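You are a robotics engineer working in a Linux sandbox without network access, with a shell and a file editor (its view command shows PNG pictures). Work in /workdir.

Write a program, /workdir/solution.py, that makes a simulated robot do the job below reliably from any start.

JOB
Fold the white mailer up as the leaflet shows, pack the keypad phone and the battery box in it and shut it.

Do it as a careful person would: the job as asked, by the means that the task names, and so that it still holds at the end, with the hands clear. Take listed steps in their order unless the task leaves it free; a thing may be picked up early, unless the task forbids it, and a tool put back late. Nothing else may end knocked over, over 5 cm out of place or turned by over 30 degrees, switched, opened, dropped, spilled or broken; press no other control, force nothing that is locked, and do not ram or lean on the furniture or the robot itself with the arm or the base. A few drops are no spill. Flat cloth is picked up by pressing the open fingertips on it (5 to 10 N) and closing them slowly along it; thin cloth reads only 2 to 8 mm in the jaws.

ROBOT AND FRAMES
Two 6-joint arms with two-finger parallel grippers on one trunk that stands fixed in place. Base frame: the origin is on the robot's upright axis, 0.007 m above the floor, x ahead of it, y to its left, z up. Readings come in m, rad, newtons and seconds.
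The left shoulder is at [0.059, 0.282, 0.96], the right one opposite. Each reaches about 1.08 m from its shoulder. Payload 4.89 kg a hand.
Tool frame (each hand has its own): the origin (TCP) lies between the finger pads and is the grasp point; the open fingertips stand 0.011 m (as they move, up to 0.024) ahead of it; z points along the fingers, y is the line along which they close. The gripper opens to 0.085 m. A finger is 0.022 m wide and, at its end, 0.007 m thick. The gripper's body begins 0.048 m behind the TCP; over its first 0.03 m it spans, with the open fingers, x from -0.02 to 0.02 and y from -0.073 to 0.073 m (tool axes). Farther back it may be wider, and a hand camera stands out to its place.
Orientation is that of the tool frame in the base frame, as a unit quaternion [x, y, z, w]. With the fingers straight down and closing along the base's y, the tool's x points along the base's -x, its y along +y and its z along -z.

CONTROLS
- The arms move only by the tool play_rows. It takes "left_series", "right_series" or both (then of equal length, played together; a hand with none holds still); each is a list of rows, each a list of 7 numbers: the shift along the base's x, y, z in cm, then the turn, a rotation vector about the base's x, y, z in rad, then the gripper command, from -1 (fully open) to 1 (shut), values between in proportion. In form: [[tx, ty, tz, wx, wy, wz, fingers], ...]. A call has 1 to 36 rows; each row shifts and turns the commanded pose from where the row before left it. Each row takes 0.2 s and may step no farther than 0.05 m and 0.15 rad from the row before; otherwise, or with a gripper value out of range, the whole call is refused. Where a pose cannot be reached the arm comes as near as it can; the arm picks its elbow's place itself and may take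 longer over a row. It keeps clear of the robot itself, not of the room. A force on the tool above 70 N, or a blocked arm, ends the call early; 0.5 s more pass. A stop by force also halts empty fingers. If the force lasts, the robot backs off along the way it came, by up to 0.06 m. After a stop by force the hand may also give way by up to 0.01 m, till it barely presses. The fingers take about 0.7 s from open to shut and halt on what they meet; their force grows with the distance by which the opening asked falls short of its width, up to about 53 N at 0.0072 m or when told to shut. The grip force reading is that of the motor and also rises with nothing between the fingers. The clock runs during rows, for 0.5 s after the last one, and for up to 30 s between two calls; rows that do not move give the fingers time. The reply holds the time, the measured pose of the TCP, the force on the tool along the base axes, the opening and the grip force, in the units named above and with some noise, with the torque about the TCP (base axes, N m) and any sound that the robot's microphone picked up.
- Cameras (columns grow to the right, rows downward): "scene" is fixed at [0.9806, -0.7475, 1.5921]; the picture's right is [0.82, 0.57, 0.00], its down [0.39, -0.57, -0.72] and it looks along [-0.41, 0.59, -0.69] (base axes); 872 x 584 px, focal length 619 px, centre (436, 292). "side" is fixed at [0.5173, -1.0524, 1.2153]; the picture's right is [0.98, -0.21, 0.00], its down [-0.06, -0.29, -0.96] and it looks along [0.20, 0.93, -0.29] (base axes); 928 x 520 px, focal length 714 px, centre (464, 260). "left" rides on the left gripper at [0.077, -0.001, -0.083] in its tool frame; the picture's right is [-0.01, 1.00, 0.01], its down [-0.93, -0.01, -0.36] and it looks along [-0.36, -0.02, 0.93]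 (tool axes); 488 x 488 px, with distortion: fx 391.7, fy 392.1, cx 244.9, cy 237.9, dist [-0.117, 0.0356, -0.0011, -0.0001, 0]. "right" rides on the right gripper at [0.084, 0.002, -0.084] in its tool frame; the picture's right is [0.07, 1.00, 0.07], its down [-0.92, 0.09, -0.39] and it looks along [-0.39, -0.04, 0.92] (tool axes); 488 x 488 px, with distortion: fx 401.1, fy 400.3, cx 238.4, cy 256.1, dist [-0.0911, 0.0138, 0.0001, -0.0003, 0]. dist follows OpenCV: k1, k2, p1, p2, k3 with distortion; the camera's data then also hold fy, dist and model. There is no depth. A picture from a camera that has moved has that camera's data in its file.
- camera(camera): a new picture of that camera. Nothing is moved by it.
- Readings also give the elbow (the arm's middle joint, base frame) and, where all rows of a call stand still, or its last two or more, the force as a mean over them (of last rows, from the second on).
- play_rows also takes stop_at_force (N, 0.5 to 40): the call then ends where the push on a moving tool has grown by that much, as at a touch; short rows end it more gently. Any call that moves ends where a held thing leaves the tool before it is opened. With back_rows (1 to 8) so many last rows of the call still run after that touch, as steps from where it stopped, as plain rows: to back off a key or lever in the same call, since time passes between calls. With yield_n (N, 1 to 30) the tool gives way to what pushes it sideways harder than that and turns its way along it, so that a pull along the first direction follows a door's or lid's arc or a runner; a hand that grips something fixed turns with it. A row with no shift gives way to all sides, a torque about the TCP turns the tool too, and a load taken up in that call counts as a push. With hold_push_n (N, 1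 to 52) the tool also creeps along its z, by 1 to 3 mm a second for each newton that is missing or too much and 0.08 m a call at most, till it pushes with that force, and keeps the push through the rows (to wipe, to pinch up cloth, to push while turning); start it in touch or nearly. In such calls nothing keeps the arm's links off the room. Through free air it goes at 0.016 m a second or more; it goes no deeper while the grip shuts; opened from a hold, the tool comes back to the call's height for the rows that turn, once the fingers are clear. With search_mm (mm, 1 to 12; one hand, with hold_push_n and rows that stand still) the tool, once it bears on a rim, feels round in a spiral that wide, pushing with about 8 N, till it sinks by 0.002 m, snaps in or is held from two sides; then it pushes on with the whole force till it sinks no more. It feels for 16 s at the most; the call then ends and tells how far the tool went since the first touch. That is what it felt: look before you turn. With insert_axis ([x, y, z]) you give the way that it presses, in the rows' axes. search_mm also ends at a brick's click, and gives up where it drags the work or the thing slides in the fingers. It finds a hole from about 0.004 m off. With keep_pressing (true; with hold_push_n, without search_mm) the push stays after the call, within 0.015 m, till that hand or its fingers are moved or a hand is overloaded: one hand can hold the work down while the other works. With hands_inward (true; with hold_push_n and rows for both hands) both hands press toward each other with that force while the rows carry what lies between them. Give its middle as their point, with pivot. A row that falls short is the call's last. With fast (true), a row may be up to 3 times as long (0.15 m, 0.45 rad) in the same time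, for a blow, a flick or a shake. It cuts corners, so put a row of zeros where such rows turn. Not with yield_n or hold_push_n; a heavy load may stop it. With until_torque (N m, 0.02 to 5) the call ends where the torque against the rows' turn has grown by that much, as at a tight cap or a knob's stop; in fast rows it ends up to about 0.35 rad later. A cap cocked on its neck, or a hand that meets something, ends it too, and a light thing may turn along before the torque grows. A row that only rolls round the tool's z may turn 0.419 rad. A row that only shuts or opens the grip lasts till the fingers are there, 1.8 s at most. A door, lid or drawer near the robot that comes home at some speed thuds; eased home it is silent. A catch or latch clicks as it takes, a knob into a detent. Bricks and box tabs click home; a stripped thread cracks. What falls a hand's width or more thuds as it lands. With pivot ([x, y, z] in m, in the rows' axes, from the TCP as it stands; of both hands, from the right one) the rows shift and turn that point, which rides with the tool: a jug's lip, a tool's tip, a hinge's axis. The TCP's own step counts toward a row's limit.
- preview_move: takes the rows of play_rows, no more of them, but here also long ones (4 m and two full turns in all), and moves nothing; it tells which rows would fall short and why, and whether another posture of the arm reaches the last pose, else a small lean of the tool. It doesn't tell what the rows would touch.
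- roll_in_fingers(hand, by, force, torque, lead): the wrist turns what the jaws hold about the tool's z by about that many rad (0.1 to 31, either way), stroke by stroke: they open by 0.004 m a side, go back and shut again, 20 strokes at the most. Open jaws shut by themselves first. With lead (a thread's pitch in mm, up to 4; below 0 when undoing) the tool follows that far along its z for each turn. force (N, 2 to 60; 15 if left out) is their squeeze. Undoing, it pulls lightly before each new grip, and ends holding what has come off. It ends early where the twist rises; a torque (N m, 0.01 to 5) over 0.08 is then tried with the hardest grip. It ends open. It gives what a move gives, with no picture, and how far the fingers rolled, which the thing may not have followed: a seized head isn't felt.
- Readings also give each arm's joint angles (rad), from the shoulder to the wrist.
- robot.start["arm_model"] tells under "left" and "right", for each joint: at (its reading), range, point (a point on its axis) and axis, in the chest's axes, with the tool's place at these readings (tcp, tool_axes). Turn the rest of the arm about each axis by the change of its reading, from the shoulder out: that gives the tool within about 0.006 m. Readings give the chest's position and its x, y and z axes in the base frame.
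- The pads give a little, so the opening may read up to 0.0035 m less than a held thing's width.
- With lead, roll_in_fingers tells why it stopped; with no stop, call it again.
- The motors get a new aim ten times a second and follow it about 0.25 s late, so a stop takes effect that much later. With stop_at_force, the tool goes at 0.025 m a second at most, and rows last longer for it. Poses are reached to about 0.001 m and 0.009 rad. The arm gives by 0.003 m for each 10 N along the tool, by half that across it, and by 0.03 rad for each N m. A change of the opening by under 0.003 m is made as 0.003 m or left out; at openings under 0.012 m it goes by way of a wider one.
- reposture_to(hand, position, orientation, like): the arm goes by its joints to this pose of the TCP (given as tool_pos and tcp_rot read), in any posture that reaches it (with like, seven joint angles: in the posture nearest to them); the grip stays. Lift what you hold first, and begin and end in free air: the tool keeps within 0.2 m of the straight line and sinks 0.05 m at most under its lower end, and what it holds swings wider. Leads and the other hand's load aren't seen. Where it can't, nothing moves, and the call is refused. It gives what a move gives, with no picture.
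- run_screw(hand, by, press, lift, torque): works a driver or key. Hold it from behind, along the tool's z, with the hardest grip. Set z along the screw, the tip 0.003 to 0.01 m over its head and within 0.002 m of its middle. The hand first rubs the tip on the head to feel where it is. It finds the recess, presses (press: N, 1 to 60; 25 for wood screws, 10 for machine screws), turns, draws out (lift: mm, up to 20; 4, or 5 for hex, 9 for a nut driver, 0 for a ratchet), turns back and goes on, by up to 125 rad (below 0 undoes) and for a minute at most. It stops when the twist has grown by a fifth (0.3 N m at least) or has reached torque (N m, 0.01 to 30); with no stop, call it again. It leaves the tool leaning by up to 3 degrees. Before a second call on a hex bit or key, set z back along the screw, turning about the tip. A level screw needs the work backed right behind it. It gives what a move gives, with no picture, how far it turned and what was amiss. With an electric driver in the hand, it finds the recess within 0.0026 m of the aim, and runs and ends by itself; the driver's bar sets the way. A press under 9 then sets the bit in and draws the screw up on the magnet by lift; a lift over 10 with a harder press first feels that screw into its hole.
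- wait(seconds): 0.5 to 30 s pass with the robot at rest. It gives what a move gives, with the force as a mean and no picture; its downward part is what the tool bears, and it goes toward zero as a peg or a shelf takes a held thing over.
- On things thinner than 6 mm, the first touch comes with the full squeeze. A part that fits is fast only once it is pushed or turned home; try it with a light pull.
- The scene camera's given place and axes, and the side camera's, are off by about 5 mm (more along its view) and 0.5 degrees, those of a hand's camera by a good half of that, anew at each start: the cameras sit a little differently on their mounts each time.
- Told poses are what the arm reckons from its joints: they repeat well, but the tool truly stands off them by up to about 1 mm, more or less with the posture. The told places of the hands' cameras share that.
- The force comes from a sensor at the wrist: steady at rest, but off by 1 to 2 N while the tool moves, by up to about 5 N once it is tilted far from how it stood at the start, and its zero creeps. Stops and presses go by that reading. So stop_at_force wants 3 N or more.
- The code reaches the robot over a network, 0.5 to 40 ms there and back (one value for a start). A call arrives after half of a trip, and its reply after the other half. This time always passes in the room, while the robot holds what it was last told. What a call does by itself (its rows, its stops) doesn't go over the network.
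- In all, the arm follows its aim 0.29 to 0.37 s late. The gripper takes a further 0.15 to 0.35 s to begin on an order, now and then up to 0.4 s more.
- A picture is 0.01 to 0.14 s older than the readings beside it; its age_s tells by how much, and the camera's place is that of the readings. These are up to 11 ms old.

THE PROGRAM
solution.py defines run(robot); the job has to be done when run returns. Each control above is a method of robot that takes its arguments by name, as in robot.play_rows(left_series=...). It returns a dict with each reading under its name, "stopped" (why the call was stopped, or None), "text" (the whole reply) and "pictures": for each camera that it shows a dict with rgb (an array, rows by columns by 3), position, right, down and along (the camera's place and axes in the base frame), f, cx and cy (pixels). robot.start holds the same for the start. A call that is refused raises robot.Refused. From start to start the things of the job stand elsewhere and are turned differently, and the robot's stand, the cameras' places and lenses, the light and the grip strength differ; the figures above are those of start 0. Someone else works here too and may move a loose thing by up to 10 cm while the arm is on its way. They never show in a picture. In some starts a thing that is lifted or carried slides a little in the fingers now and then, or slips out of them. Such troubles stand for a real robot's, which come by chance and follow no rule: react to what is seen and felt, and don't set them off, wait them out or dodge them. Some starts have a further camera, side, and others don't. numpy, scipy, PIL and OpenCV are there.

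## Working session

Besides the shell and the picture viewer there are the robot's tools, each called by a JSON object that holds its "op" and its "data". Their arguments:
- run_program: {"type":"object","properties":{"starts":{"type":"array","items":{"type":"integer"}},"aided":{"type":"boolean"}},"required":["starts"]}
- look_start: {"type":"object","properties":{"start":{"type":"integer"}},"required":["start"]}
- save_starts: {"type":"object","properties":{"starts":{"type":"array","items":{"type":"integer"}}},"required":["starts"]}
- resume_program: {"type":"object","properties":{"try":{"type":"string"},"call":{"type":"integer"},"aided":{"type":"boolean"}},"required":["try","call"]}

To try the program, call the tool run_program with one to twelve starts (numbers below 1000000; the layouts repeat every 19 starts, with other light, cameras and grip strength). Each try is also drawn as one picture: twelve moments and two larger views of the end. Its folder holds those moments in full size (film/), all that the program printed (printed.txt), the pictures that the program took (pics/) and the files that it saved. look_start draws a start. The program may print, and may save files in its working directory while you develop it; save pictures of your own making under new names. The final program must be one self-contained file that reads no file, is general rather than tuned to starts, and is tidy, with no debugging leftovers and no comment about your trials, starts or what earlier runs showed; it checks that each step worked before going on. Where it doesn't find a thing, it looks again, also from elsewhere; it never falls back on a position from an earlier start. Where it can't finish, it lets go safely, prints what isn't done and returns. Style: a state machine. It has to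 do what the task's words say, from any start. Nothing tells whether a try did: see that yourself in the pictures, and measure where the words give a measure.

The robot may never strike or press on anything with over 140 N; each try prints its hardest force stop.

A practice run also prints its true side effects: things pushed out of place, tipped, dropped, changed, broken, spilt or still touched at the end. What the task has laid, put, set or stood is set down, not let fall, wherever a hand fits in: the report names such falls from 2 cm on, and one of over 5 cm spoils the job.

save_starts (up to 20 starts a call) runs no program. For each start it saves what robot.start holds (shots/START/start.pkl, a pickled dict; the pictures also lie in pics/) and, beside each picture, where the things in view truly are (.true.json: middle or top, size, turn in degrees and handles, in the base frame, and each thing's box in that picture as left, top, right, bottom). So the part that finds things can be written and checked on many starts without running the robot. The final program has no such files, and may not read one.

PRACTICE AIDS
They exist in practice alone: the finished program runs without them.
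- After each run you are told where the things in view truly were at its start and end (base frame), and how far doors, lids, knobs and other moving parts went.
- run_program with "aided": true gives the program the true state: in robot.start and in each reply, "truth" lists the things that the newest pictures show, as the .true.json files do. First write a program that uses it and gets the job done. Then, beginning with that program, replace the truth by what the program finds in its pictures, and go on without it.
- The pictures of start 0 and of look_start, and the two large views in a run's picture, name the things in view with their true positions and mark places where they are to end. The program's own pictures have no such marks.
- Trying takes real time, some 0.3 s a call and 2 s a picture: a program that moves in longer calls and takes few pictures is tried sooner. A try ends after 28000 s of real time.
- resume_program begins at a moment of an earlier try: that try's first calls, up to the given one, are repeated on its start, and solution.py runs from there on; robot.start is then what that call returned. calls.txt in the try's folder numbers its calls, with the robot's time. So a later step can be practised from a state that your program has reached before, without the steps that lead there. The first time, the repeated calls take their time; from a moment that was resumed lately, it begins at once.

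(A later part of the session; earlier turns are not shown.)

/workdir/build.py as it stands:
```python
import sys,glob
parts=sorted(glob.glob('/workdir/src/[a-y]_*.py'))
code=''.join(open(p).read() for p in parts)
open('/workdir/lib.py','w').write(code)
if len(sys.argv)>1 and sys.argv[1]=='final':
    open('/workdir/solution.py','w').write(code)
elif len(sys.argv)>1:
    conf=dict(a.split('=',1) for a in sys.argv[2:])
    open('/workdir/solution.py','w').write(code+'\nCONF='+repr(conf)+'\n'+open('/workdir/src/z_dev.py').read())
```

```bash
cd /workdir && ./lg | cut -c1-210 | head -60
```

```text
/workdir/runs/074_start104 s179_roll_side s206_check s206_roll_side s236_check s236_pack
begin 06:32:20
== recover 173
#174 t390 step_aside R(180,-70,200) e(0,0,0) F(-2,3,1) box(-1,-1,2 1/0) lfe=94 rfe=90 lbe=92 rbe=85 ro=52 lt=1 rt=40 ri=64 rw=1
#175 t392 step_aside L(-180,-70,200) e(0,0,0) F(0,1,1)
> obs sup 0.88 3.4s err [-0.3 -0.8] -0.2 ro=52/52 L=5
== roll_side 179
#180 t399 grip_front L(-45,-61,76) e(0,0,1) F(0,1,0) w32 box(0,1,2 0/0) F=85 B=81 L=1 T=1
#181 t402 grip_front L(-45,-54,30) e(0,0,0) F(0,0,0) w3 box(0,0,2 0/0) F=90 B=80
#182 t404 square_back_wall R(180,114,121) e(0,0,-1) F(-4,2,2)
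#183 t408 square_back_wall R(108,54,122) e(0,0,0) F(-3,4,2) box(0,0,3 -1/2) F=92 B=92 L=4 rbe=88
#184 t410 square_back_wall R(189,114,122) e(-1,0,0) F(-3,1,2) box(0,0,2 0/0) F=90 B=84 L=1
#185 t412 raise_sprung_side R(132,-1,86) e(0,0,-1) F(-4,3,1) w82 box(-1,0,2 0/0) B=83
#186 t416 raise_sprung_side lF(-6,-1,1) R(55,5,61) e(2,1,-1) F(3,3,-2) w83 box(-3,1,2 0/0) rbe=90 ro=90
#187 t418 roll_side R(76,13,29) e(0,0,0) F(-1,0,1) w38 box(-1,1,2 0/0) B=82 rfe=95 rbe=91 rt=55 ri=88 stopped in row 8 (right hand): the held thing left the tool; the commanded pose is now the measured one
#188 t419 roll_side R(76,12,29) e(0,0,0) F(-2,1,0) w38 box(-2,1,2 0/0) ro=89
#189 t420 roll_side R(81,11,26) e(0,-1,0) F(-2,1,1) w28 rfe=92 rbe=89 ro=88 rt=59 ri=97
#190 t421 roll_side R(85,12,28) e(0,0,0) F(-3,-1,-1) w18 rfe=91 ro=89 rt=60 ri=107
#191 t423 roll_side R(88,12,30) e(0,0,0) F(-2,-1,-2) w13 rfe=90 rt=63 ri=112
#192 t424 roll_side R(90,12,32) e(0,0,0) F(-4,-1,-4) w9 box(-1,1,3 0/0) rbe=90 ro=90 rt=65 ri=115
#193 t427 roll_side R(90,14,12) e(0,2,22) F(0,-1,43) w10 box(-2,1,2 0/0) rt=76 ri=105
#194 t429 release L(-46,-55,30) e(0,-1,1) F(0,0,0) w30 rF(0,-1,42) rt=80 ri=100 heard: click, click
#195 t431 release L(-45,-54,80) e(0,-1,0) F(1,0,0) w30 rF(0,-3,42) B=87 ro=90 rt=85 ri=96
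#196 t434 bend_lid_back L(-20,-13,140) e(0,0,0) F(0,0,1) rF(-1,-3,41) rt=87 ri=93
#197 t439 bend_lid_back L(-20,110,121) e(0,-1,1) F(0,-2,2) rF(-2,-3,41) box(-2,2,2 0/0) B=84 L=-40 rt=89 ri=92
#198 t442 bend_lid_back L(-180,-70,201) e(0,0,1) F(1,1,1) rF(0,-3,40) B=87 L=-19 rt=91 ri=90
#199 t443 roll_side R(90,12,11) e(0,0,0) F(-3,0,-1) w9 box(-1,-1,2 0/1)
#200 t445 release R(90,12,10) e(0,0,-1) F(-3,0,0) w30 box(-1,0,2 0/0) B=88 rt=90
#201 t446 release R(90,12,81) e(0,0,0) F(-3,-1,-2) w30
#202 t450 step_aside L(-180,-70,200) e(0,0,0) F(0,1,0) R(180,-70,200) e(0,0,0) F(-3,2,1)
> obs sup 0.92 3.4s err [ 0.2 -0.9] 0.2 L=-22/-19 ro=89/90
== check 206
== roll_side 206
#207 t457 grip_front R(45,-50,75) e(0,0,0) F(-1,0,0) w32 box(0,1,2 -0/0)
#208 t460 grip_front R(45,-55,30) e(0,-1,0) F(-1,1,1) w3 box(0,-1,2 -0/0)
#209 t462 raise_flat_side L(-205,-83,10) e(0,0,0) F(-1,0,1) R(45,-43,57) e(0,0,0) F(0,1,0) w3 box(0,2,16 -0/15) F=90
#210 t464 raise_flat_side L(-205,-48,10) e(0,0,0) F(-1,-2,2) box(0,1,16 -0/15)
#211 t465 raise_flat_side R(45,-54,30) e(0,0,0) F(-1,2,0) w3 box(1,0,2 -1/0) lo=9 lt=4 li=3
#212 t470 raise_flat_side L(-47,11,77) e(0,1,1) F(-2,-1,4) box(0,-1,2 -0/0) lo=90 lt=68 li=13
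#213 t473 raise_flat_side L(-77,12,73) e(0,0,1) F(0,0,3) w64 lo=86 lt=79 li=10
#214 t474 raise_flat_side L(-76,12,56) e(0,0,0) F(-1,0,2) w64 lo=87 lt=93
#215 t476 roll_side L(-76,12,31) e(0,0,0) F(-1,0,2) w39 lfe=94 lo=89 lt=98 li=40 stopped in row 6 (left hand): the held thing left the tool; the commanded pose is now the measured one
#216 t477 roll_side L(-76,12,29) e(0,0,1) F(-1,0,4) w39 box(1,-1,2 -0/0) li=41
#217 t479 roll_side L(-81,12,27) e(0,0,0) F(0,0,4) w28 lfe=92 lbe=91 li=55
#218 t480 roll_side L(-84,12,28) e(1,0,0) F(0,0,1) w22 box(0,-1,2 -0/0) lfe=89 lbe=89 lt=94 li=68
#219 t482 roll_side L(-88,12,30) e(0,0,0) F(-1,0,1) w15 box(0,-2,2 -0/0) lt=73 li=99
#220 t483 roll_side L(-90,12,32) e(0,0,0) F(0,0,-1) w10 box(0,-1,3 -0/1) lo=90 li=107
#221 t486 roll_side L(-90,14,11) e(0,2,21) F(-3,-2,45) w9 box(1,-1,2 -0/0) B=89 lt=91 li=90 heard: click, click
#222 t488 release lF(-3,-1,45) R(46,-56,30) e(0,-1,1) F(-1,0,0) w30 lt=93 li=87
#223 t490 release lF(-2,-2,44) R(46,-55,80) e(0,0,0) F(0,0,0) w30 lt=94 li=86
#224 t491 roll_side L(-90,12,10) e(0,0,-1) F(0,-1,2) w9 box(1,-3,2 -0/1)
#225 t493 release L(-89,12,10) e(0,0,-1) F(0,0,2) w30 box(1,-3,2 -0/0) lt=93
#226 t494 release L(-90,12,80) e(0,0,-1) F(0,-1,1) w30 L=-18
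#227 t499 step_aside L(-200,-40,270) e(0,0,0) F(0,1,0) R(200,-40,270) e(0,0,0) F(-4,2,1)
#228 t502 bear_down R(87,-8,97) e(-1,0,0) F(0,-1,0)
#229 t504 bear_down R(86,-8,61) e(-1,0,8) F(1,-4,18) ro=90 rt=94 ri=87
#230 t505 bear_down R(86,-8,61) e(-2,1,10) F(1,-2,21)
#231 t506 let_go R(86,-8,72) e(0,0,0) F(0,-1,-2) ro=90 rt=93
#232 t509 step_aside R(200,-40,270) e(0,0,0) F(-3,2,1)
> obs sup 0.92 3.4s err [-0.2 -0.2] -0.3 L=-19/-18 lo=90/90
```

```bash
cd /workdir; python3 build.py dev load=071_start104:148 n=204 state=recover until=check
```

```text
(no output)
```

{"op": "resume_program", "data": {"try": "070_start104", "call": 204, "aided": true}}

```text
start 104: the program ran to its end; ended at 524 s after 32 calls; force stops 0; side effects: none; picture: runs/075_start104/film.png
truly, at the start (base frame, m): white mailer middle [0.593, 0.061, 0.743], turned -72.0 degrees; keypad phone middle [0.413, 0.19, 0.749], turned -54.0 degrees; white mailer inside top [0.597, 0.062, 0.744], turned -72.0 degrees; battery box middle [0.822, -0.224, 0.749], turned 171.0 degrees; white mailer left inner wall middle [0.536, 0.24, 0.743], turned to 0.0 degrees (shut 90.0, open 0.0); white mailer left wall top middle [0.546, 0.209, 0.743], turned to 0.0 degrees (shut 90.0, open 0.0); white mailer right inner wall middle [0.651, -0.118, 0.743], turned to 0.0 degrees (shut 90.0, open 0.0); white mailer left outer wall middle [0.556, 0.178, 0.743], turned to -0.0 degrees (shut 90.0, open 0.0); white mailer left back ear middle [0.637, 0.194, 0.743], turned to 0.0 degrees (shut 90.0, open 0.0); white mailer right wall top middle [0.641, -0.088, 0.743], turned to 0.0 degrees (shut 90.0, open 0.0); white mailer right front ear middle [0.55, -0.073, 0.743], turned to -0.0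 degrees (shut 90.0, open 0.0); white mailer left front ear middle [0.48, 0.144, 0.743], turned to -0.0 degrees (shut 90.0, open 0.0); white mailer right outer wall middle [0.631, -0.056, 0.743], turned to -0.0 degrees (shut 90.0, open 0.0); white mailer left lid wing middle [0.72, 0.21, 0.743], turned to 0.0 degrees (shut 90.0, open 0.0); white mailer right back ear middle [0.706, -0.022, 0.743], turned to 0.0 degrees (shut 90.0, open 0.0); white mailer back wall middle [0.673, 0.086, 0.743], turned to -0.0 degrees (shut 90.0, open 0.0)
truly, at the end (base frame, m): white mailer middle [0.609, 0.051, 0.743], turned -95.0 degrees; keypad phone middle [0.413, 0.19, 0.749], turned -54.0 degrees; white mailer inside top [0.613, 0.051, 0.744], turned -95.0 degrees; battery box middle [0.822, -0.224, 0.749], turned 171.0 degrees; white mailer right wall top middle [0.602, -0.039, 0.802], turned to 91.3 degrees (shut 90.0, open 0.0); white mailer left lid wing middle [0.693, 0.149, 0.851], turned to 1.3 degrees (shut 90.0, open 0.0); white mailer right lid wing middle [0.676, -0.058, 0.851], turned to 1.4 degrees (shut 90.0, open 0.0); white mailer left front ear middle [0.586, 0.142, 0.771], turned to 94.2 degrees (shut 90.0, open 0.0); white mailer right outer wall middle [0.601, -0.042, 0.772], turned to 89.5 degrees (shut 90.0, open 0.0); white mailer right inner wall middle [0.602, -0.035, 0.772], turned to 88.0 degrees (shut 90.0, open 0.0); white mailer left inner wall middle [0.624, 0.239, 0.743], turned to -0.0 degrees (shut 90.0, open 0.0); white mailer left wall top middle [0.621, 0.207, 0.743], turned to 0.8 degrees (shut 90.0, open 0.0); white mailer left back ear middle [0.647, 0.138, 0.772], turned to 92.0 degrees (shut 90.0, open 0.0); white mailer right back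 ear middle [0.633, -0.041, 0.772], turned to 89.4 degrees (shut 90.0, open 0.0); white mailer left outer wall middle [0.619, 0.174, 0.743], turned to 0.1 degrees (shut 90.0, open 0.0); white mailer tuck flap middle [0.714, 0.043, 0.923], turned to 1.1 degrees (shut 90.0, open 0.0)
truly, parts that move: white mailer left inner wall turns from 90 (shut) to 0 (open) degrees: 0 at the start, 0 to 0 on the way, -0 at the end; white mailer left wall top turns from 90 (shut) to 0 (open) degrees: 0 at the start, 0 to 0.9 on the way, 0.8 at the end; white mailer right inner wall turns from 90 (shut) to 0 (open) degrees: 0 at the start, 0 to 114.9 on the way, 88 at the end; white mailer left outer wall turns from 90 (shut) to 0 (open) degrees: -0 at the start, -0 to 0.2 on the way, 0.1 at the end; white mailer left back ear turns from 90 (shut) to 0 (open) degrees: 0 at the start, 0 to 92.1 on the way, 92 at the end; white mailer right wall top turns from 90 (shut) to 0 (open) degrees: 0 at the start, 0 to 92.5 on the way, 91.3 at the end; white mailer right front ear turns from 90 (shut) to 0 (open) degrees: -0 at the start, -0 to 101 on the way, 89.5 at the end; white mailer left front ear turns from 90 (shut) to 0 (open) degrees: -0 at the start, -0 to 94.3 on the way, 94.2 at the end
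```

```bash
cd /workdir && ./lg | cut -c1-210 | head -40
```

```text
/workdir/runs/075_start104 s210_roll_side s236_check
begin 06:38:14
== recover 204
#205 t457 step_aside R(180,-70,200) e(0,0,0) F(-3,2,1) box(13,-3,2 1/0) T=1 lfe=94 rfe=94 rbe=91 ro=16 lt=1 rt=40 ri=64 lw=1 rw=1
#206 t459 step_aside L(-180,-70,200) e(0,0,0) F(0,1,1) lbe=92
> obs sup 0.88 8.8s err [ 0.1 -0.8] -0.1 ro=16/16 L=9
== roll_side 210
#211 t472 grip_front L(-45,-61,75) e(0,0,0) F(0,0,1) w32 rF(-4,2,1) box(0,1,2 0/0) F=85 B=84 L=1
#212 t475 grip_front L(-45,-55,31) e(0,-1,1) F(0,0,0) w3 box(0,0,2 0/0) F=90 B=83
#213 t477 square_back_wall R(180,114,122) e(0,0,0) F(-3,1,1)
#214 t480 square_back_wall R(109,54,122) e(1,0,0) F(-3,4,2) box(0,0,2 -1/0) F=90 B=92 L=3 rw=4
#215 t482 square_back_wall R(191,114,122) e(1,0,0) F(-3,3,1) box(0,0,2 0/0) F=90 B=84 L=1 rw=1
#216 t485 raise_sprung_side R(159,-1,61) e(1,-1,0) F(-4,3,2) w82 B=84
#217 t490 raise_sprung_side lF(-7,-1,1) R(56,4,61) e(3,0,0) F(2,3,0) w83 box(-2,0,2 0/0) ro=90
#218 t492 roll_side R(76,11,29) e(1,-1,0) F(-2,0,0) w38 box(-1,1,2 0/0) B=83 rt=55 ri=88
#219 t494 roll_side R(82,12,26) e(1,0,0) F(-2,0,0) w26 box(-1,0,2 0/0) rfe=92 rbe=89 ro=89 rt=58 ri=100
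#220 t496 roll_side R(86,12,28) e(1,0,0) F(-1,0,-1) w18 L=1 rfe=90 ro=89 rt=62 ri=106
#221 t497 roll_side R(89,11,30) e(1,-1,0) F(-1,0,-3) w13 box(0,0,3 0/1) F=91 rbe=90 ro=90 rt=63 ri=111
#222 t498 roll_side R(91,12,32) e(1,0,-1) F(-3,-1,-4) w9 box(0,0,4 0/2) rt=65 ri=115
#223 t502 roll_side R(90,13,11) e(0,1,21) F(3,-1,44) w10 box(-1,0,2 0/0) F=90 rt=80 ri=100 heard: click, click
#224 t503 release L(-45,-55,31) e(0,-1,1) F(1,0,0) w30 rF(2,0,42) B=88 ro=90 rt=86 ri=95
#225 t505 release L(-45,-54,80) e(0,0,0) F(0,0,0) w30 rF(0,-2,43) rt=88 ri=92
#226 t508 bend_lid_back L(-19,-12,140) e(1,0,0) F(0,-1,1) rF(0,-1,43) rt=91 ri=90
#227 t513 bend_lid_back L(-20,110,121) e(0,-1,1) F(1,-2,3) rF(-1,2,42) B=84 L=-41 rt=92 ri=89
#228 t516 bend_lid_back L(-180,-71,201) e(0,-1,1) F(1,0,1) rF(0,1,42) box(-2,0,2 0/0) B=87 L=-20 rt=92 ri=88
#229 t517 roll_side R(91,12,10) e(1,0,-1) F(-3,-1,-2) w9 box(0,-1,2 0/1)
#230 t519 release R(91,11,11) e(1,-1,0) F(-4,-1,-1) w30 box(0,-1,2 0/0) B=88 rt=91
#231 t520 release R(91,12,80) e(1,0,-1) F(-4,-1,-2) w30
#232 t524 step_aside L(-180,-70,200) e(0,0,0) F(0,1,1) R(180,-70,200) e(0,0,0) F(-3,3,0)
> obs sup 0.93 3.4s err [-0.  -0.6] 0.3 L=-23/-20 ro=90/90
real 121 06:40:15
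```

```bash
cd /workdir; rm -rf src_v10; cp -r src src_v10; grep -hE '^[a-z_]+: ' runs/05[3-9]*/log.txt runs/06*/log.txt runs/070*/printed.txt | cut -c1-130 | sort | uniq -c | sort -rn | head -30; df -h /workdir | tail -1; du -sh runs; python3 build.py dev
```

```text
      7 pack: the battery box has been moved
      5 check: roll_side did not take
      3 check: fold_ears did not take
      2 pack: a hand did not get through: stopped in row 6 (right hand): the force on the tool changed by as much as was asked; the comman
      2 pack: a hand did not get through: stopped in row 2 (right hand): the held thing left the tool; the commanded pose is now the measu
      2 fold_front: a hand did not get through: stopped in row 11 (right hand): the force on the tool passed its limit at 70 N (the readin
      2 check: raise_back did not take
      1 roll_side: the inner wall did not come down
      1 pack: there was nothing between the fingers
      1 pack: a hand did not get through: stopped in row 6 (right hand): the held thing left the tool; the commanded pose is now the measu
      1 pack: a hand did not get through: stopped in row 2 (left hand): the held thing left the tool; the commanded pose is now the measur
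      1 make_room: the battery box has been moved
      1 lift_front: a hand did not get through: stopped in row 3 (right hand): the force on the tool passed its limit at 70 N (the reading
      1 fold_front: a hand did not get through: stopped in row 13 (left hand): the force on the tool passed its limit at 70 N (the reading
      1 check: tuck_flap did not take
/dev/vda        252G   14G   68G  18% /
13G	runs
```

{"op": "run_program", "data": {"starts": [39,40,41,42,43,44,45,46,55,56,57,48], "aided": true}}

```text
start 39: the program ran to its end; ended at 828 s after 404 calls; force stops 0; side effects: none; picture: runs/076_start39/film.png
truly, at the start (base frame, m): white mailer middle [0.698, -0.19, 0.751], turned -1.0 degrees; keypad phone middle [0.451, 0.052, 0.758], turned -159.0 degrees; white mailer inside top [0.698, -0.186, 0.753], turned -1.0 degrees; battery box middle [0.806, -0.473, 0.758], turned 88.0 degrees; white mailer tuck flap middle [0.701, 0.053, 0.751], turned to -0.0 degrees (shut 90.0, open 0.0); white mailer left lid wing middle [0.596, -0.023, 0.751], turned to 0.0 degrees (shut 90.0, open 0.0); white mailer lid middle [0.7, -0.025, 0.751], turned to -0.0 degrees (shut 90.0, open 0.0); white mailer back wall middle [0.699, -0.107, 0.751], turned to -0.0 degrees (shut 90.0, open 0.0); white mailer left back ear middle [0.585, -0.107, 0.751], turned to 0.0 degrees (shut 90.0, open 0.0); white mailer right lid wing middle [0.803, -0.026, 0.751], turned to 0.0 degrees (shut 90.0, open 0.0); white mailer right back ear middle [0.812, -0.11, 0.751], turned to 0.0 degrees (shut 90.0, open 0.0); white mailer left outer wall middle [0.575, -0.189, 0.751], turned to -0.0 degrees (shut 90.0, open 0.0); white mailer left front ear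 middle [0.583, -0.271, 0.751], turned to -0.0 degrees (shut 90.0, open 0.0); white mailer left wall top middle [0.542, -0.189, 0.751], turned to 0.0 degrees (shut 90.0, open 0.0); white mailer left inner wall middle [0.51, -0.188, 0.751], turned to 0.0 degrees (shut 90.0, open 0.0); white mailer right outer wall middle [0.821, -0.192, 0.751], turned to -0.0 degrees (shut 90.0, open 0.0)
truly, at the end (base frame, m): white mailer middle [0.653, -0.07, 0.751], turned -79.0 degrees; white mailer left wall top middle [0.635, 0.019, 0.81], turned to 87.8 degrees (shut 90.0, open 0.0); white mailer right wall top middle [0.67, -0.158, 0.81], turned to 92.3 degrees (shut 90.0, open 0.0); white mailer left front ear middle [0.605, 0.013, 0.779], turned to 89.5 degrees (shut 90.0, open 0.0); white mailer left outer wall middle [0.635, 0.022, 0.781], turned to 89.5 degrees (shut 90.0, open 0.0); white mailer right outer wall middle [0.671, -0.162, 0.781], turned to 89.5 degrees (shut 90.0, open 0.0); white mailer left lid wing middle [0.638, 0.01, 0.786], turned to 93.4 degrees (shut 90.0, open 0.0); white mailer right lid wing middle [0.669, -0.149, 0.786], turned to 93.8 degrees (shut 90.0, open 0.0); white mailer left inner wall middle [0.636, 0.015, 0.781], turned to 91.5 degrees (shut 90.0, open 0.0); white mailer right inner wall middle [0.669, -0.155, 0.781], turned to 87.0 degrees (shut 90.0, open 0.0); white mailer lid middle [0.653, -0.07, 0.808], turned to 91.5 degrees (shut 90.0, open 0.0); white mailer front wall middle [0.6, -0.08, 0.78], turned to 89.4 degrees (shut 90.0, open 0.0); white mailer tuck flap middle [0.602, -0.08, 0.779], turned to 88.1 degrees (shut 90.0, open 0.0); white mailer back wall middle [0.705, -0.06, 0.781], turned to 91.1 degrees (shut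 90.0, open 0.0)
truly, parts that move: white mailer tuck flap turns from 90 (shut) to 0 (open) degrees: -0 at the start, -0.3 to 123 on the way, 88.1 at the end; white mailer left lid wing turns from 90 (shut) to 0 (open) degrees: 0 at the start, 0 to 161.3 on the way, 93.4 at the end; white mailer lid turns from 90 (shut) to 0 (open) degrees: -0 at the start, -42.5 to 91.5 on the way, 91.5 at the end; white mailer back wall turns from 90 (shut) to 0 (open) degrees: -0 at the start, -0 to 144 on the way, 91.1 at the end; white mailer left back ear turns from 90 (shut) to 0 (open) degrees: 0 at the start, -17.3 to 159.1 on the way, 89.5 at the end; white mailer right lid wing turns from 90 (shut) to 0 (open) degrees: 0 at the start, 0 to 162.2 on the way, 93.8 at the end; white mailer right back ear turns from 90 (shut) to 0 (open) degrees: 0 at the start, -17.3 to 160.4 on the way, 89.5 at the end; white mailer left outer wall turns from 90 (shut) to 0 (open) degrees: -0 at the start, -0 to 90.5 on the way, 89.5 at the end

start 40: the program ran to its end; ended at 780 s after 380 calls; force stops 0; side effects: none; picture: runs/076_start40/film.png
truly, at the start (base frame, m): white mailer middle [0.732, -0.029, 0.739], turned -105.0 degrees; keypad phone middle [0.637, 0.305, 0.746], turned -95.0 degrees; white mailer inside top [0.736, -0.03, 0.741], turned -105.0 degrees; battery box middle [0.839, -0.286, 0.746], turned 155.0 degrees; white mailer right inner wall middle [0.685, -0.211, 0.739], turned to 0.0 degrees (shut 90.0, open 0.0); white mailer right wall top middle [0.693, -0.18, 0.739], turned to 0.0 degrees (shut 90.0, open 0.0); white mailer right outer wall middle [0.701, -0.148, 0.739], turned to -0.0 degrees (shut 90.0, open 0.0);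 white mailer right front ear middle [0.624, -0.118, 0.739], turned to -0.0 degrees (shut 90.0, open 0.0); white mailer left inner wall middle [0.78, 0.153, 0.739], turned to 0.0 degrees (shut 90.0, open 0.0); white mailer right back ear middle [0.783, -0.16, 0.739], turned to 0.0 degrees (shut 90.0, open 0.0); white mailer left front ear middle [0.682, 0.101, 0.739], turned to -0.0 degrees (shut 90.0, open 0.0); white mailer left wall top middle [0.772, 0.121, 0.739], turned to 0.0 degrees (shut 90.0, open 0.0); leaflet middle [0.959, 0.251, 0.87], turned -56.0 degrees; white mailer left outer wall middle [0.764, 0.09, 0.739], turned to -0.0 degrees (shut 90.0, open 0.0); white mailer front wall middle [0.652, -0.008, 0.739], turned to 0.0 degrees (shut 90.0, open 0.0); white mailer right lid wing middle [0.867, -0.172, 0.739], turned to 0.0 degrees (shut 90.0, open 0.0)
truly, at the end (base frame, m): white mailer middle [0.639, 0.029, 0.739], turned -97.0 degrees; white mailer right wall top middle [0.628, -0.061, 0.798], turned to 90.4 degrees (shut 90.0, open 0.0); white mailer left wall top middle [0.651, 0.118, 0.798], turned to 93.3 degrees (shut 90.0, open 0.0); white mailer left front ear middle [0.62, 0.122, 0.768], turned to 89.5 degrees (shut 90.0, open 0.0); white mailer right outer wall middle [0.627, -0.064, 0.769], turned to 89.5 degrees (shut 90.0, open 0.0); white mailer left outer wall middle [0.651, 0.122, 0.769], turned to 89.5 degrees (shut 90.0, open 0.0); white mailer right lid wing middle [0.63, -0.051, 0.774], turned to 94.0 degrees (shut 90.0, open 0.0); white mailer left lid wing middle [0.65, 0.109, 0.774], turned to 93.4 degrees (shut 90.0, open 0.0); white mailer right inner wall middle [0.628, -0.057, 0.769], turned to 88.9 degrees (shut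 90.0, open 0.0); white mailer left inner wall middle [0.65, 0.114, 0.769], turned to 86.0 degrees (shut 90.0, open 0.0); white mailer lid middle [0.64, 0.029, 0.796], turned to 91.5 degrees (shut 90.0, open 0.0); white mailer front wall middle [0.585, 0.036, 0.769], turned to 89.4 degrees (shut 90.0, open 0.0); white mailer tuck flap middle [0.588, 0.035, 0.768], turned to 88.1 degrees (shut 90.0, open 0.0); white mailer back wall middle [0.692, 0.022, 0.769], turned to 91.0 degrees (shut 90.0, open 0.0); leaflet middle [0.959, 0.251, 0.87], turned -56.0 degrees
truly, parts that move: white mailer right inner wall turns from 90 (shut) to 0 (open) degrees: 0 at the start, 0 to 110.6 on the way, 88.9 at the end; white mailer right wall top turns from 90 (shut) to 0 (open) degrees: 0 at the start, 0 to 91.5 on the way, 90.4 at the end; white mailer right outer wall turns from 90 (shut) to 0 (open) degrees: -0 at the start, -0 to 90.5 on the way, 89.5 at the end; white mailer right front ear turns from 90 (shut) to 0 (open) degrees: -0 at the start, -21.5 to 162.1 on the way, 89.5 at the end; white mailer left inner wall turns from 90 (shut) to 0 (open) degrees: 0 at the start, 0 to 106.3 on the way, 86 at the end; white mailer right back ear turns from 90 (shut) to 0 (open) degrees: 0 at the start, -17.8 to 160.2 on the way, 89.5 at the end; white mailer left front ear turns from 90 (shut) to 0 (open) degrees: -0 at the start, -21.5 to 159.4 on the way, 89.5 at the end; white mailer left wall top turns from 90 (shut) to 0 (open) degrees: 0 at the start, 0 to 99.1 on the way, 93.3 at the end

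start 41: the program ran to its end; ended at 940 s after 476 calls; force stops 0; side effects: none; picture: runs/076_start41/film.png
truly, at the start (base frame, m): white mailer middle [0.553, -0.416, 0.745], turned 114.0 degrees; keypad phone middle [0.547, -0.746, 0.752], turned -49.0 degrees; white mailer inside top [0.55, -0.418, 0.747], turned 114.0 degrees; battery box middle [0.386, -0.04, 0.753], turned -178.0 degrees; white mailer right inner wall middle [0.478, -0.244, 0.745], turned to 0.0 degrees (shut 90.0, open 0.0); white mailer right front ear middle [0.583, -0.279, 0.745], turned to -0.0 degrees (shut 90.0, open 0.0); white mailer right wall top middle [0.491, -0.273, 0.745], turned to 0.0 degrees (shut 90.0, open 0.0); white mailer left lid wing middle [0.443, -0.577, 0.745], turned to 0.0 degrees (shut 90.0, open 0.0); white mailer right outer wall middle [0.504, -0.303, 0.745], turned to -0.0 degrees (shut 90.0, open 0.0); light switch rocker middle [0.945, -0.063, 1.196], turned to 7.0 degrees (shut -7.0, open 7.0); white mailer tuck flap middle [0.33, -0.514, 0.745], turned to -0.0 degrees (shut 90.0, open 0.0); case lid middle [0.522, -1.007, 0.762], turned -83.0 degrees
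truly, at the end (base frame, m): white mailer right wall top middle [0.556, -0.14, 0.804], turned to 93.3 degrees (shut 90.0, open 0.0); white mailer left wall top middle [0.48, 0.024, 0.804], turned to 92.9 degrees (shut 90.0, open 0.0); white mailer right outer wall middle [0.558, -0.143, 0.775], turned to 89.6 degrees (shut 90.0, open 0.0); white mailer right lid wing middle [0.553, -0.13, 0.78], turned to 94.5 degrees (shut 90.0, open 0.0); white mailer left outer wall middle [0.479, 0.027, 0.775], turned to 89.5 degrees (shut 90.0, open 0.0); white mailer right inner wall middle [0.554, -0.136, 0.775], turned to 86.0 degrees (shut 90.0, open 0.0); white mailer left lid wing middle [0.485, 0.016, 0.78], turned to 93.0 degrees (shut 90.0, open 0.0); white mailer left inner wall middle [0.482, 0.021, 0.775], turned to 86.4 degrees (shut 90.0, open 0.0); white mailer lid middle [0.518, -0.058, 0.802], turned to 91.5 degrees (shut 90.0, open 0.0); white mailer front wall middle [0.469, -0.081, 0.774], turned to 89.3 degrees (shut 90.0, open 0.0); white mailer tuck flap middle [0.472, -0.079, 0.773], turned to 88.1 degrees (shut 90.0, open 0.0); white mailer back wall middle [0.566, -0.035, 0.775], turned to 91.1 degrees (shut 90.0, open 0.0); leaflet middle [0.86, -0.317, 0.876], turned -83.0 degrees
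truly, parts that move: white mailer right inner wall turns from 90 (shut) to 0 (open) degrees: 0 at the start, 0 to 107.1 on the way, 86 at the end; white mailer right front ear turns from 90 (shut) to 0 (open) degrees: -0 at the start, -24.2 to 160.7 on the way, 89.5 at the end; white mailer right wall top turns from 90 (shut) to 0 (open) degrees: 0 at the start, 0 to 98.9 on the way, 93.3 at the end; white mailer left lid wing turns from 90 (shut) to 0 (open) degrees: 0 at the start, 0 to 161.1 on the way, 93 at the end; white mailer right outer wall turns from 90 (shut) to 0 (open) degrees: -0 at the start, -0.1 to 90.5 on the way, 89.6 at the end; light switch rocker turns from -7 (shut) to 7 (open) degrees: 7 at the start, 7 to 7 on the way, 7 at the end; white mailer tuck flap turns from 90 (shut) to 0 (open) degrees: -0 at the start, -0.4 to 122.8 on the way, 88.1 at the end; white mailer right lid wing turns from 90 (shut) to 0 (open) degrees: 0 at the start, 0 to 163.2 on the way, 94.5 at the end

start 42: the program ran to its end; ended at 808 s after 385 calls; force stops 0; side effects: none; picture: runs/076_start42/film.png
truly, at the start (base frame, m): white mailer middle [0.637, 0.159, 0.737], turned -18.0 degrees; keypad phone middle [0.981, 0.038, 0.744], turned -55.0 degrees; white mailer inside top [0.639, 0.163, 0.739], turned -18.0 degrees; battery box middle [0.431, 0.506, 0.744], turned 133.0 degrees; white mailer right front ear middle [0.721, 0.046, 0.737], turned to -0.0 degrees (shut 90.0, open 0.0); white mailer front wall middle [0.612, 0.08, 0.737], turned to 0.0 degrees (shut 90.0, open 0.0); white mailer left lid wing middle [0.589, 0.348, 0.737], turned to 0.0 degrees (shut 90.0, open 0.0); white mailer left back ear middle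 [0.554, 0.272, 0.737], turned to 0.0 degrees (shut 90.0, open 0.0); white mailer left front ear middle [0.504, 0.115, 0.737], turned to -0.0 degrees (shut 90.0, open 0.0); white mailer left inner wall middle [0.458, 0.216, 0.737], turned to 0.0 degrees (shut 90.0, open 0.0); white mailer right outer wall middle [0.755, 0.121, 0.737], turned to -0.0 degrees (shut 90.0, open 0.0); white mailer left wall top middle [0.489, 0.206, 0.737], turned to 0.0 degrees (shut 90.0, open 0.0); white mailer right wall top middle [0.786, 0.111, 0.737], turned to 0.0 degrees (shut 90.0, open 0.0); white mailer left outer wall middle [0.52, 0.196, 0.737], turned to -0.0 degrees (shut 90.0, open 0.0); white mailer right inner wall middle [0.817, 0.102, 0.737], turned to 0.0 degrees (shut 90.0, open 0.0); white mailer lid middle [0.688, 0.317, 0.737], turned to -0.0 degrees (shut 90.0, open 0.0)
truly, at the end (base frame, m): white mailer middle [0.642, 0.159, 0.737], turned -106.0 degrees; white mailer left wall top middle [0.666, 0.245, 0.796], turned to 93.3 degrees (shut 90.0, open 0.0); white mailer right wall top middle [0.618, 0.072, 0.796], turned to 92.7 degrees (shut 90.0, open 0.0); white mailer left outer wall middle [0.667, 0.249, 0.767], turned to 89.6 degrees (shut 90.0, open 0.0); white mailer left lid wing middle [0.665, 0.236, 0.772], turned to 93.8 degrees (shut 90.0, open 0.0); white mailer right outer wall middle [0.617, 0.069, 0.767], turned to 89.5 degrees (shut 90.0, open 0.0); white mailer right lid wing middle [0.621, 0.08, 0.772], turned to 93.0 degrees (shut 90.0, open 0.0); white mailer left inner wall middle [0.665, 0.242, 0.767], turned to 86.0 degrees (shut 90.0, open 0.0); white mailer right inner wall middle [0.619, 0.075, 0.767], turned to 86.6 degrees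 (shut 90.0, open 0.0); white mailer lid middle [0.643, 0.158, 0.794], turned to 91.4 degrees (shut 90.0, open 0.0); white mailer front wall middle [0.59, 0.173, 0.766], turned to 89.3 degrees (shut 90.0, open 0.0); white mailer tuck flap middle [0.593, 0.172, 0.765], turned to 88.1 degrees (shut 90.0, open 0.0); leaflet middle [0.915, 0.456, 0.868], turned -33.0 degrees; white mailer back wall middle [0.694, 0.144, 0.767], turned to 91.1 degrees (shut 90.0, open 0.0); light switch rocker middle [0.703, 0.748, 1.188], turned to 7.0 degrees (shut -7.0, open 7.0)
truly, parts that move: white mailer right front ear turns from 90 (shut) to 0 (open) degrees: -0 at the start, -24.5 to 160.9 on the way, 89.5 at the end; white mailer front wall turns from 90 (shut) to 0 (open) degrees: 0 at the start, 0 to 145.2 on the way, 89.3 at the end; white mailer left lid wing turns from 90 (shut) to 0 (open) degrees: 0 at the start, 0 to 162.2 on the way, 93.8 at the end; white mailer left back ear turns from 90 (shut) to 0 (open) degrees: 0 at the start, -18 to 160 on the way, 89.5 at the end; white mailer left front ear turns from 90 (shut) to 0 (open) degrees: -0 at the start, -24.5 to 162.9 on the way, 89.5 at the end; white mailer left inner wall turns from 90 (shut) to 0 (open) degrees: 0 at the start, 0 to 110.6 on the way, 86 at the end; white mailer right outer wall turns from 90 (shut) to 0 (open) degrees: -0 at the start, -0 to 90.5 on the way, 89.5 at the end; white mailer left wall top turns from 90 (shut) to 0 (open) degrees: 0 at the start, 0 to 98.4 on the way, 93.3 at the end

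start 43: the program ran to its end; ended at 935 s after 456 calls; force stops 0; side effects: none; picture: runs/076_start43/film.png
truly, at the start (base frame, m): white mailer middle [0.593, -0.541, 0.732], turned 132.0 degrees; keypad phone middle [0.706, -0.107, 0.739], turned 97.0 degrees; white mailer inside top [0.59, -0.544, 0.733], turned 132.0 degrees; battery box middle [0.815, -0.754, 0.74], turned 47.0 degrees; white mailer right back ear middle [0.456, -0.512, 0.732], turned to 0.0 degrees (shut 90.0, open 0.0); white mailer right lid wing middle [0.401, -0.576, 0.732], turned to 0.0 degrees (shut 90.0, open 0.0); white mailer right inner wall middle [0.466, -0.402, 0.732], turned to 0.0 degrees (shut 90.0, open 0.0); white mailer right wall top middle [0.488, -0.426, 0.732], turned to 0.0 degrees (shut 90.0, open 0.0); white mailer right outer wall middle [0.51, -0.45, 0.732], turned to -0.0 degrees (shut 90.0, open 0.0); white mailer back wall middle [0.531, -0.597, 0.732], turned to -0.0 degrees (shut 90.0, open 0.0); white mailer lid middle [0.471, -0.652, 0.732], turned to -0.0 degrees (shut 90.0, open 0.0); white mailer right front ear middle [0.577, -0.402, 0.732], turned to -0.0 degrees (shut 90.0, open 0.0); white mailer tuck flap middle [0.413, -0.705, 0.732], turned to -0.0 degrees (shut 90.0, open 0.0); white mailer front wall middle [0.654, -0.485, 0.732], turned to 0.0 degrees (shut 90.0, open 0.0); white mailer left lid wing middle [0.54, -0.729, 0.732], turned to 0.0 degrees (shut 90.0, open 0.0); white mailer left back ear middle [0.609, -0.68, 0.732], turned to 0.0 degrees (shut 90.0, open 0.0)
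truly, at the end (base frame, m): white mailer left wall top middle [0.578, -0.063, 0.791], turned to 89.3 degrees (shut 90.0, open 0.0); white mailer right wall top middle [0.615, -0.239, 0.791], turned to 93.2 degrees (shut 90.0, open 0.0); white mailer left outer wall middle [0.577, -0.06, 0.762], turned to 89.5 degrees (shut 90.0, open 0.0); white mailer right outer wall middle [0.616, -0.243, 0.762], turned to 89.5 degrees (shut 90.0, open 0.0); white mailer right lid wing middle [0.614, -0.23, 0.767], turned to 93.2 degrees (shut 90.0, open 0.0); white mailer left lid wing middle [0.581, -0.072, 0.767], turned to 94.2 degrees (shut 90.0, open 0.0); white mailer left inner wall middle [0.579, -0.067, 0.762], turned to 90.0 degrees (shut 90.0, open 0.0); white mailer right inner wall middle [0.614, -0.236, 0.762], turned to 86.1 degrees (shut 90.0, open 0.0); white mailer lid middle [0.597, -0.151, 0.789], turned to 91.5 degrees (shut 90.0, open 0.0); white mailer front wall middle [0.543, -0.162, 0.761], turned to 89.4 degrees (shut 90.0, open 0.0); white mailer tuck flap middle [0.546, -0.162, 0.76], turned to 88.1 degrees (shut 90.0, open 0.0); white mailer back wall middle [0.649, -0.14, 0.762], turned to 91.0 degrees (shut 90.0, open 0.0); leaflet middle [0.981, -0.4, 0.863], turned -74.0 degrees
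truly, parts that move: white mailer right back ear turns from 90 (shut) to 0 (open) degrees: 0 at the start, -17.1 to 159.4 on the way, 89.5 at the end; white mailer right lid wing turns from 90 (shut) to 0 (open) degrees: 0 at the start, 0 to 161 on the way, 93.2 at the end; white mailer right inner wall turns from 90 (shut) to 0 (open) degrees: 0 at the start, 0 to 107.7 on the way, 86.1 at the end; white mailer right wall top turns from 90 (shut) to 0 (open) degrees: 0 at the start, 0 to 99.1 on the way, 93.2 at the end; white mailer right outer wall turns from 90 (shut) to 0 (open) degrees: -0 at the start, -0.1 to 90.5 on the way, 89.5 at the end; white mailer back wall turns from 90 (shut) to 0 (open) degrees: -0 at the start, -0 to 143.9 on the way, 91 at the end; white mailer lid turns from 90 (shut) to 0 (open) degrees: -0 at the start, -43.9 to 91.5 on the way, 91.5 at the end; white mailer right front ear turns from 90 (shut) to 0 (open) degrees: -0 at the start, -20.6 to 161.4 on the way, 89.5 at the end

start 44: the program ran to its end; ended at 799 s after 399 calls; force stops 0; side effects: none; picture: runs/076_start44/film.png
truly, at the start (base frame, m): white mailer middle [0.551, 0.033, 0.735], turned -110.0 degrees; keypad phone middle [0.63, 0.306, 0.741], turned 33.0 degrees; white mailer inside top [0.555, 0.032, 0.736], turned -110.0 degrees; battery box middle [0.631, -0.318, 0.743], turned -145.0 degrees; white mailer left inner wall middle [0.614, 0.211, 0.735], turned to 0.0 degrees (shut 90.0, open 0.0); white mailer right back ear middle [0.59, -0.101, 0.735], turned to 0.0 degrees (shut 90.0, open 0.0); white mailer right inner wall middle [0.488, -0.144, 0.735], turned to 0.0 degrees (shut 90.0, open 0.0); white mailer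 left wall top middle [0.603, 0.18, 0.735], turned to 0.0 degrees (shut 90.0, open 0.0); white mailer right wall top middle [0.499, -0.113, 0.735], turned to 0.0 degrees (shut 90.0, open 0.0); white mailer right outer wall middle [0.51, -0.083, 0.735], turned to -0.0 degrees (shut 90.0, open 0.0); white mailer right lid wing middle [0.673, -0.12, 0.735], turned to 0.0 degrees (shut 90.0, open 0.0); white mailer left outer wall middle [0.592, 0.149, 0.735], turned to -0.0 degrees (shut 90.0, open 0.0); white mailer left back ear middle [0.666, 0.113, 0.735], turned to 0.0 degrees (shut 90.0, open 0.0); white mailer right front ear middle [0.436, -0.046, 0.735], turned to -0.0 degrees (shut 90.0, open 0.0); white mailer left front ear middle [0.512, 0.168, 0.735], turned to -0.0 degrees (shut 90.0, open 0.0); white mailer back wall middle [0.63, 0.005, 0.735], turned to -0.0 degrees (shut 90.0, open 0.0)
truly, at the end (base frame, m): white mailer left wall top middle [0.551, 0.078, 0.794], turned to 91.2 degrees (shut 90.0, open 0.0); white mailer right wall top middle [0.519, -0.099, 0.794], turned to 93.4 degrees (shut 90.0, open 0.0); white mailer left outer wall middle [0.552, 0.082, 0.765], turned to 89.5 degrees (shut 90.0, open 0.0); white mailer right outer wall middle [0.519, -0.103, 0.765], turned to 89.5 degrees (shut 90.0, open 0.0); white mailer left lid wing middle [0.55, 0.069, 0.77], turned to 93.8 degrees (shut 90.0, open 0.0); white mailer right lid wing middle [0.522, -0.09, 0.77], turned to 93.6 degrees (shut 90.0, open 0.0); white mailer left inner wall middle [0.55, 0.074, 0.765], turned to 88.1 degrees (shut 90.0, open 0.0); white mailer right inner wall middle [0.52, -0.096, 0.765], turned to 85.9 degrees (shut 90.0, open 0.0); white mailer lid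 middle [0.536, -0.011, 0.792], turned to 91.5 degrees (shut 90.0, open 0.0); white mailer front wall middle [0.482, -0.001, 0.764], turned to 89.3 degrees (shut 90.0, open 0.0); white mailer tuck flap middle [0.485, -0.002, 0.763], turned to 88.1 degrees (shut 90.0, open 0.0); white mailer back wall middle [0.588, -0.02, 0.765], turned to 91.0 degrees (shut 90.0, open 0.0)
truly, parts that move: white mailer left inner wall turns from 90 (shut) to 0 (open) degrees: 0 at the start, 0 to 110.6 on the way, 88.1 at the end; white mailer right back ear turns from 90 (shut) to 0 (open) degrees: 0 at the start, -18.9 to 160.4 on the way, 89.5 at the end; white mailer right inner wall turns from 90 (shut) to 0 (open) degrees: 0 at the start, 0 to 107.2 on the way, 85.9 at the end; white mailer left wall top turns from 90 (shut) to 0 (open) degrees: 0 at the start, 0 to 92.5 on the way, 91.2 at the end; white mailer right wall top turns from 90 (shut) to 0 (open) degrees: 0 at the start, 0 to 98.2 on the way, 93.4 at the end; white mailer right outer wall turns from 90 (shut) to 0 (open) degrees: -0 at the start, -0.1 to 90.5 on the way, 89.5 at the end; white mailer right lid wing turns from 90 (shut) to 0 (open) degrees: 0 at the start, 0 to 161.6 on the way, 93.6 at the end; white mailer left outer wall turns from 90 (shut) to 0 (open) degrees: -0 at the start, -0 to 90.5 on the way, 89.5 at the end

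start 45: the program ran to its end; ended at 915 s after 451 calls; force stops 0; side effects: none; picture: runs/076_start45/film.png
truly, at the start (base frame, m): white mailer middle [0.731, -0.131, 0.75], turned 14.0 degrees; keypad phone middle [0.525, 0.102, 0.757], turned 46.0 degrees; white mailer inside top [0.73, -0.127, 0.752], turned 14.0 degrees; battery box middle [1.02, -0.339, 0.758], turned -15.0 degrees; white mailer left front ear middle [0.641, -0.239, 0.75], turned to -0.0 degrees (shut 90.0, open 0.0); white mailer left lid wing middle [0.59, 0.005, 0.75], turned to 0.0 degrees (shut 90.0, open 0.0); white mailer left inner wall middle [0.549, -0.177, 0.75], turned to -0.0 degrees (shut 90.0, open 0.0); white mailer tuck flap middle [0.672, 0.105, 0.75], turned to -0.0 degrees (shut 90.0, open 0.0); white mailer left wall top middle [0.58, -0.169, 0.75], turned to -0.0 degrees (shut 90.0, open 0.0); white mailer lid middle [0.691, 0.029, 0.75], turned to -0.0 degrees (shut 90.0, open 0.0); white mailer left outer wall middle [0.612, -0.161, 0.75], turned to -0.0 degrees (shut 90.0, open 0.0); white mailer left back ear middle [0.601, -0.079, 0.75], turned to 0.0 degrees (shut 90.0, open 0.0); white mailer back wall middle [0.711, -0.05, 0.75], turned to -0.0 degrees (shut 90.0, open 0.0); white mailer right lid wing middle [0.791, 0.055, 0.75], turned to 0.0 degrees (shut 90.0, open 0.0); white mailer front wall middle [0.751, -0.212, 0.75], turned to 0.0 degrees (shut 90.0, open 0.0); white mailer right back ear middle [0.821, -0.024, 0.75], turned to 0.0 degrees (shut 90.0, open 0.0)
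truly, at the end (base frame, m): white mailer left wall top middle [0.637, 0.098, 0.809], turned to 92.4 degrees (shut 90.0, open 0.0); white mailer right wall top middle [0.634, -0.082, 0.809], turned to 88.8 degrees (shut 90.0, open 0.0); white mailer left outer wall middle [0.637, 0.102, 0.78], turned to 89.5 degrees (shut 90.0, open 0.0); white mailer right outer wall middle [0.634, -0.085, 0.78], turned to 89.5 degrees (shut 90.0, open 0.0); white mailer left lid wing middle [0.638, 0.089, 0.785], turned to 93.4 degrees (shut 90.0, open 0.0); white mailer right lid wing middle [0.635, -0.072, 0.785], turned to 94.1 degrees (shut 90.0, open 0.0); white mailer left inner wall middle [0.637, 0.095, 0.78], turned to 86.9 degrees (shut 90.0, open 0.0); white mailer right inner wall middle [0.634, -0.078, 0.78], turned to 90.5 degrees (shut 90.0, open 0.0); white mailer lid middle [0.636, 0.008, 0.807], turned to 91.5 degrees (shut 90.0, open 0.0); white mailer front wall middle [0.581, 0.009, 0.779], turned to 89.4 degrees (shut 90.0, open 0.0); white mailer tuck flap middle [0.584, 0.009, 0.778], turned to 88.1 degrees (shut 90.0, open 0.0); white mailer back wall middle [0.689, 0.007, 0.78], turned to 91.0 degrees (shut 90.0, open 0.0)
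truly, parts that move: white mailer left front ear turns from 90 (shut) to 0 (open) degrees: -0 at the start, -22.4 to 159.6 on the way, 89.5 at the end; white mailer left lid wing turns from 90 (shut) to 0 (open) degrees: 0 at the start, 0 to 161.4 on the way, 93.4 at the end; white mailer left inner wall turns from 90 (shut) to 0 (open) degrees: -0 at the start, -0 to 109.3 on the way, 86.9 at the end; white mailer tuck flap turns from 90 (shut) to 0 (open) degrees: -0 at the start, -0.5 to 121 on the way, 88.1 at the end; white mailer left wall top turns from 90 (shut) to 0 (open) degrees: -0 at the start, -0 to 98.2 on the way, 92.4 at the end; white mailer lid turns from 90 (shut) to 0 (open) degrees: -0 at the start, -43.3 to 91.5 on the way, 91.5 at the end; white mailer left outer wall turns from 90 (shut) to 0 (open) degrees: -0 at the start, -0.1 to 90.5 on the way, 89.5 at the end; white mailer left back ear turns from 90 (shut) to 0 (open) degrees: 0 at the start, -18.4 to 159.9 on the way, 89.5 at the end

start 46: the program ran to its end; ended at 834 s after 429 calls; force stops 0; side effects: none; picture: runs/076_start46/film.png
truly, at the start (base frame, m): white mailer middle [0.725, -0.241, 0.745], turned 65.0 degrees; keypad phone middle [0.555, 0.069, 0.752], turned -75.0 degrees; white mailer inside top [0.721, -0.239, 0.747], turned 65.0 degrees; battery box middle [0.935, -0.427, 0.753], turned 74.0 degrees; white mailer right lid wing middle [0.618, -0.077, 0.745], turned to 0.0 degrees (shut 90.0, open 0.0); white mailer tuck flap middle [0.504, -0.138, 0.745], turned to -0.0 degrees (shut 90.0, open 0.0); white mailer left inner wall middle [0.645, -0.412, 0.745], turned to 0.0 degrees (shut 90.0, open 0.0); white mailer right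 back ear middle [0.698, -0.103, 0.745], turned to 0.0 degrees (shut 90.0, open 0.0); white mailer left back ear middle [0.602, -0.31, 0.745], turned to 0.0 degrees (shut 90.0, open 0.0); white mailer left lid wing middle [0.531, -0.265, 0.745], turned to 0.0 degrees (shut 90.0, open 0.0); white mailer lid middle [0.575, -0.171, 0.745], turned to -0.0 degrees (shut 90.0, open 0.0); white mailer left wall top middle [0.659, -0.383, 0.745], turned to -0.0 degrees (shut 90.0, open 0.0); white mailer left outer wall middle [0.673, -0.353, 0.745], turned to -0.0 degrees (shut 90.0, open 0.0); white mailer back wall middle [0.649, -0.206, 0.745], turned to -0.0 degrees (shut 90.0, open 0.0); white mailer right wall top middle [0.79, -0.1, 0.745], turned to 0.0 degrees (shut 90.0, open 0.0); white mailer right inner wall middle [0.804, -0.071, 0.745], turned to 0.0 degrees (shut 90.0, open 0.0)
truly, at the end (base frame, m): white mailer left wall top middle [0.601, 0.055, 0.804], turned to 92.8 degrees (shut 90.0, open 0.0); white mailer right wall top middle [0.573, -0.123, 0.804], turned to 90.7 degrees (shut 90.0, open 0.0); white mailer left outer wall middle [0.601, 0.058, 0.775], turned to 89.5 degrees (shut 90.0, open 0.0); white mailer right outer wall middle [0.572, -0.126, 0.775], turned to 89.5 degrees (shut 90.0, open 0.0); white mailer left lid wing middle [0.6, 0.045, 0.78], turned to 94.0 degrees (shut 90.0, open 0.0); white mailer right lid wing middle [0.575, -0.113, 0.78], turned to 94.5 degrees (shut 90.0, open 0.0); white mailer left inner wall middle [0.6, 0.051, 0.775], turned to 86.5 degrees (shut 90.0, open 0.0); white mailer right inner wall middle [0.573, -0.119, 0.775], turned to 88.6 degrees (shut 90.0, open 0.0); white mailer lid middle [0.587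, -0.034, 0.802], turned to 91.5 degrees (shut 90.0, open 0.0); white mailer front wall middle [0.533, -0.026, 0.775], turned to 89.4 degrees (shut 90.0, open 0.0); white mailer tuck flap middle [0.536, -0.026, 0.774], turned to 88.1 degrees (shut 90.0, open 0.0); white mailer back wall middle [0.64, -0.042, 0.775], turned to 91.1 degrees (shut 90.0, open 0.0); leaflet middle [0.938, 0.076, 0.876], turned -49.0 degrees
truly, parts that move: white mailer right lid wing turns from 90 (shut) to 0 (open) degrees: 0 at the start, 0 to 163.9 on the way, 94.5 at the end; white mailer tuck flap turns from 90 (shut) to 0 (open) degrees: -0 at the start, -0.3 to 123.3 on the way, 88.1 at the end; white mailer left inner wall turns from 90 (shut) to 0 (open) degrees: 0 at the start, 0 to 102.3 on the way, 86.5 at the end; white mailer right back ear turns from 90 (shut) to 0 (open) degrees: 0 at the start, -16.8 to 160.2 on the way, 89.5 at the end; white mailer left back ear turns from 90 (shut) to 0 (open) degrees: 0 at the start, -16.8 to 159.8 on the way, 89.5 at the end; white mailer left lid wing turns from 90 (shut) to 0 (open) degrees: 0 at the start, 0 to 162.5 on the way, 94 at the end; white mailer lid turns from 90 (shut) to 0 (open) degrees: -0 at the start, -43.6 to 91.5 on the way, 91.5 at the end; white mailer left wall top turns from 90 (shut) to 0 (open) degrees: -0 at the start, -0 to 98.1 on the way, 92.8 at the end

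start 55: the program ran to its end; ended at 844 s after 414 calls; force stops 0; side effects: none; picture: runs/076_start55/film.png
truly, at the start (base frame, m): white mailer middle [0.739, -0.286, 0.746], turned 96.0 degrees; keypad phone middle [0.468, 0.098, 0.752], turned -28.0 degrees; white mailer inside top [0.735, -0.286, 0.747], turned 96.0 degrees; battery box middle [0.852, -0.528, 0.753], turned -44.0 degrees; white mailer left lid wing middle [0.585, -0.406, 0.746], turned to 0.0 degrees (shut 90.0, open 0.0); white mailer left back ear middle [0.669, -0.407, 0.746], turned to 0.0 degrees (shut 90.0, open 0.0); white mailer right inner wall middle [0.72, -0.098, 0.746], turned to 0.0 degrees (shut 90.0, open 0.0); white mailer right lid wing middle [0.564, -0.2, 0.746], turned to 0.0 degrees (shut 90.0, open 0.0); white mailer right back ear middle [0.646, -0.181, 0.746], turned to 0.0 degrees (shut 90.0, open 0.0); white mailer left inner wall middle [0.759, -0.473, 0.746], turned to 0.0 degrees (shut 90.0, open 0.0); white mailer right wall top middle [0.723, -0.131, 0.746], turned to 0.0 degrees (shut 90.0, open 0.0); white mailer left wall top middle [0.755, -0.441, 0.746], turned to 0.0 degrees (shut 90.0, open 0.0); white mailer lid middle [0.575, -0.303, 0.746], turned to -0.0 degrees (shut 90.0, open 0.0); white mailer tuck flap middle [0.497, -0.311, 0.746], turned to -0.0 degrees (shut 90.0, open 0.0); white mailer left outer wall middle [0.752, -0.408, 0.746], turned to -0.0 degrees (shut 90.0, open 0.0); white mailer right outer wall middle [0.727, -0.163, 0.746], turned to -0.0 degrees (shut 90.0, open 0.0)
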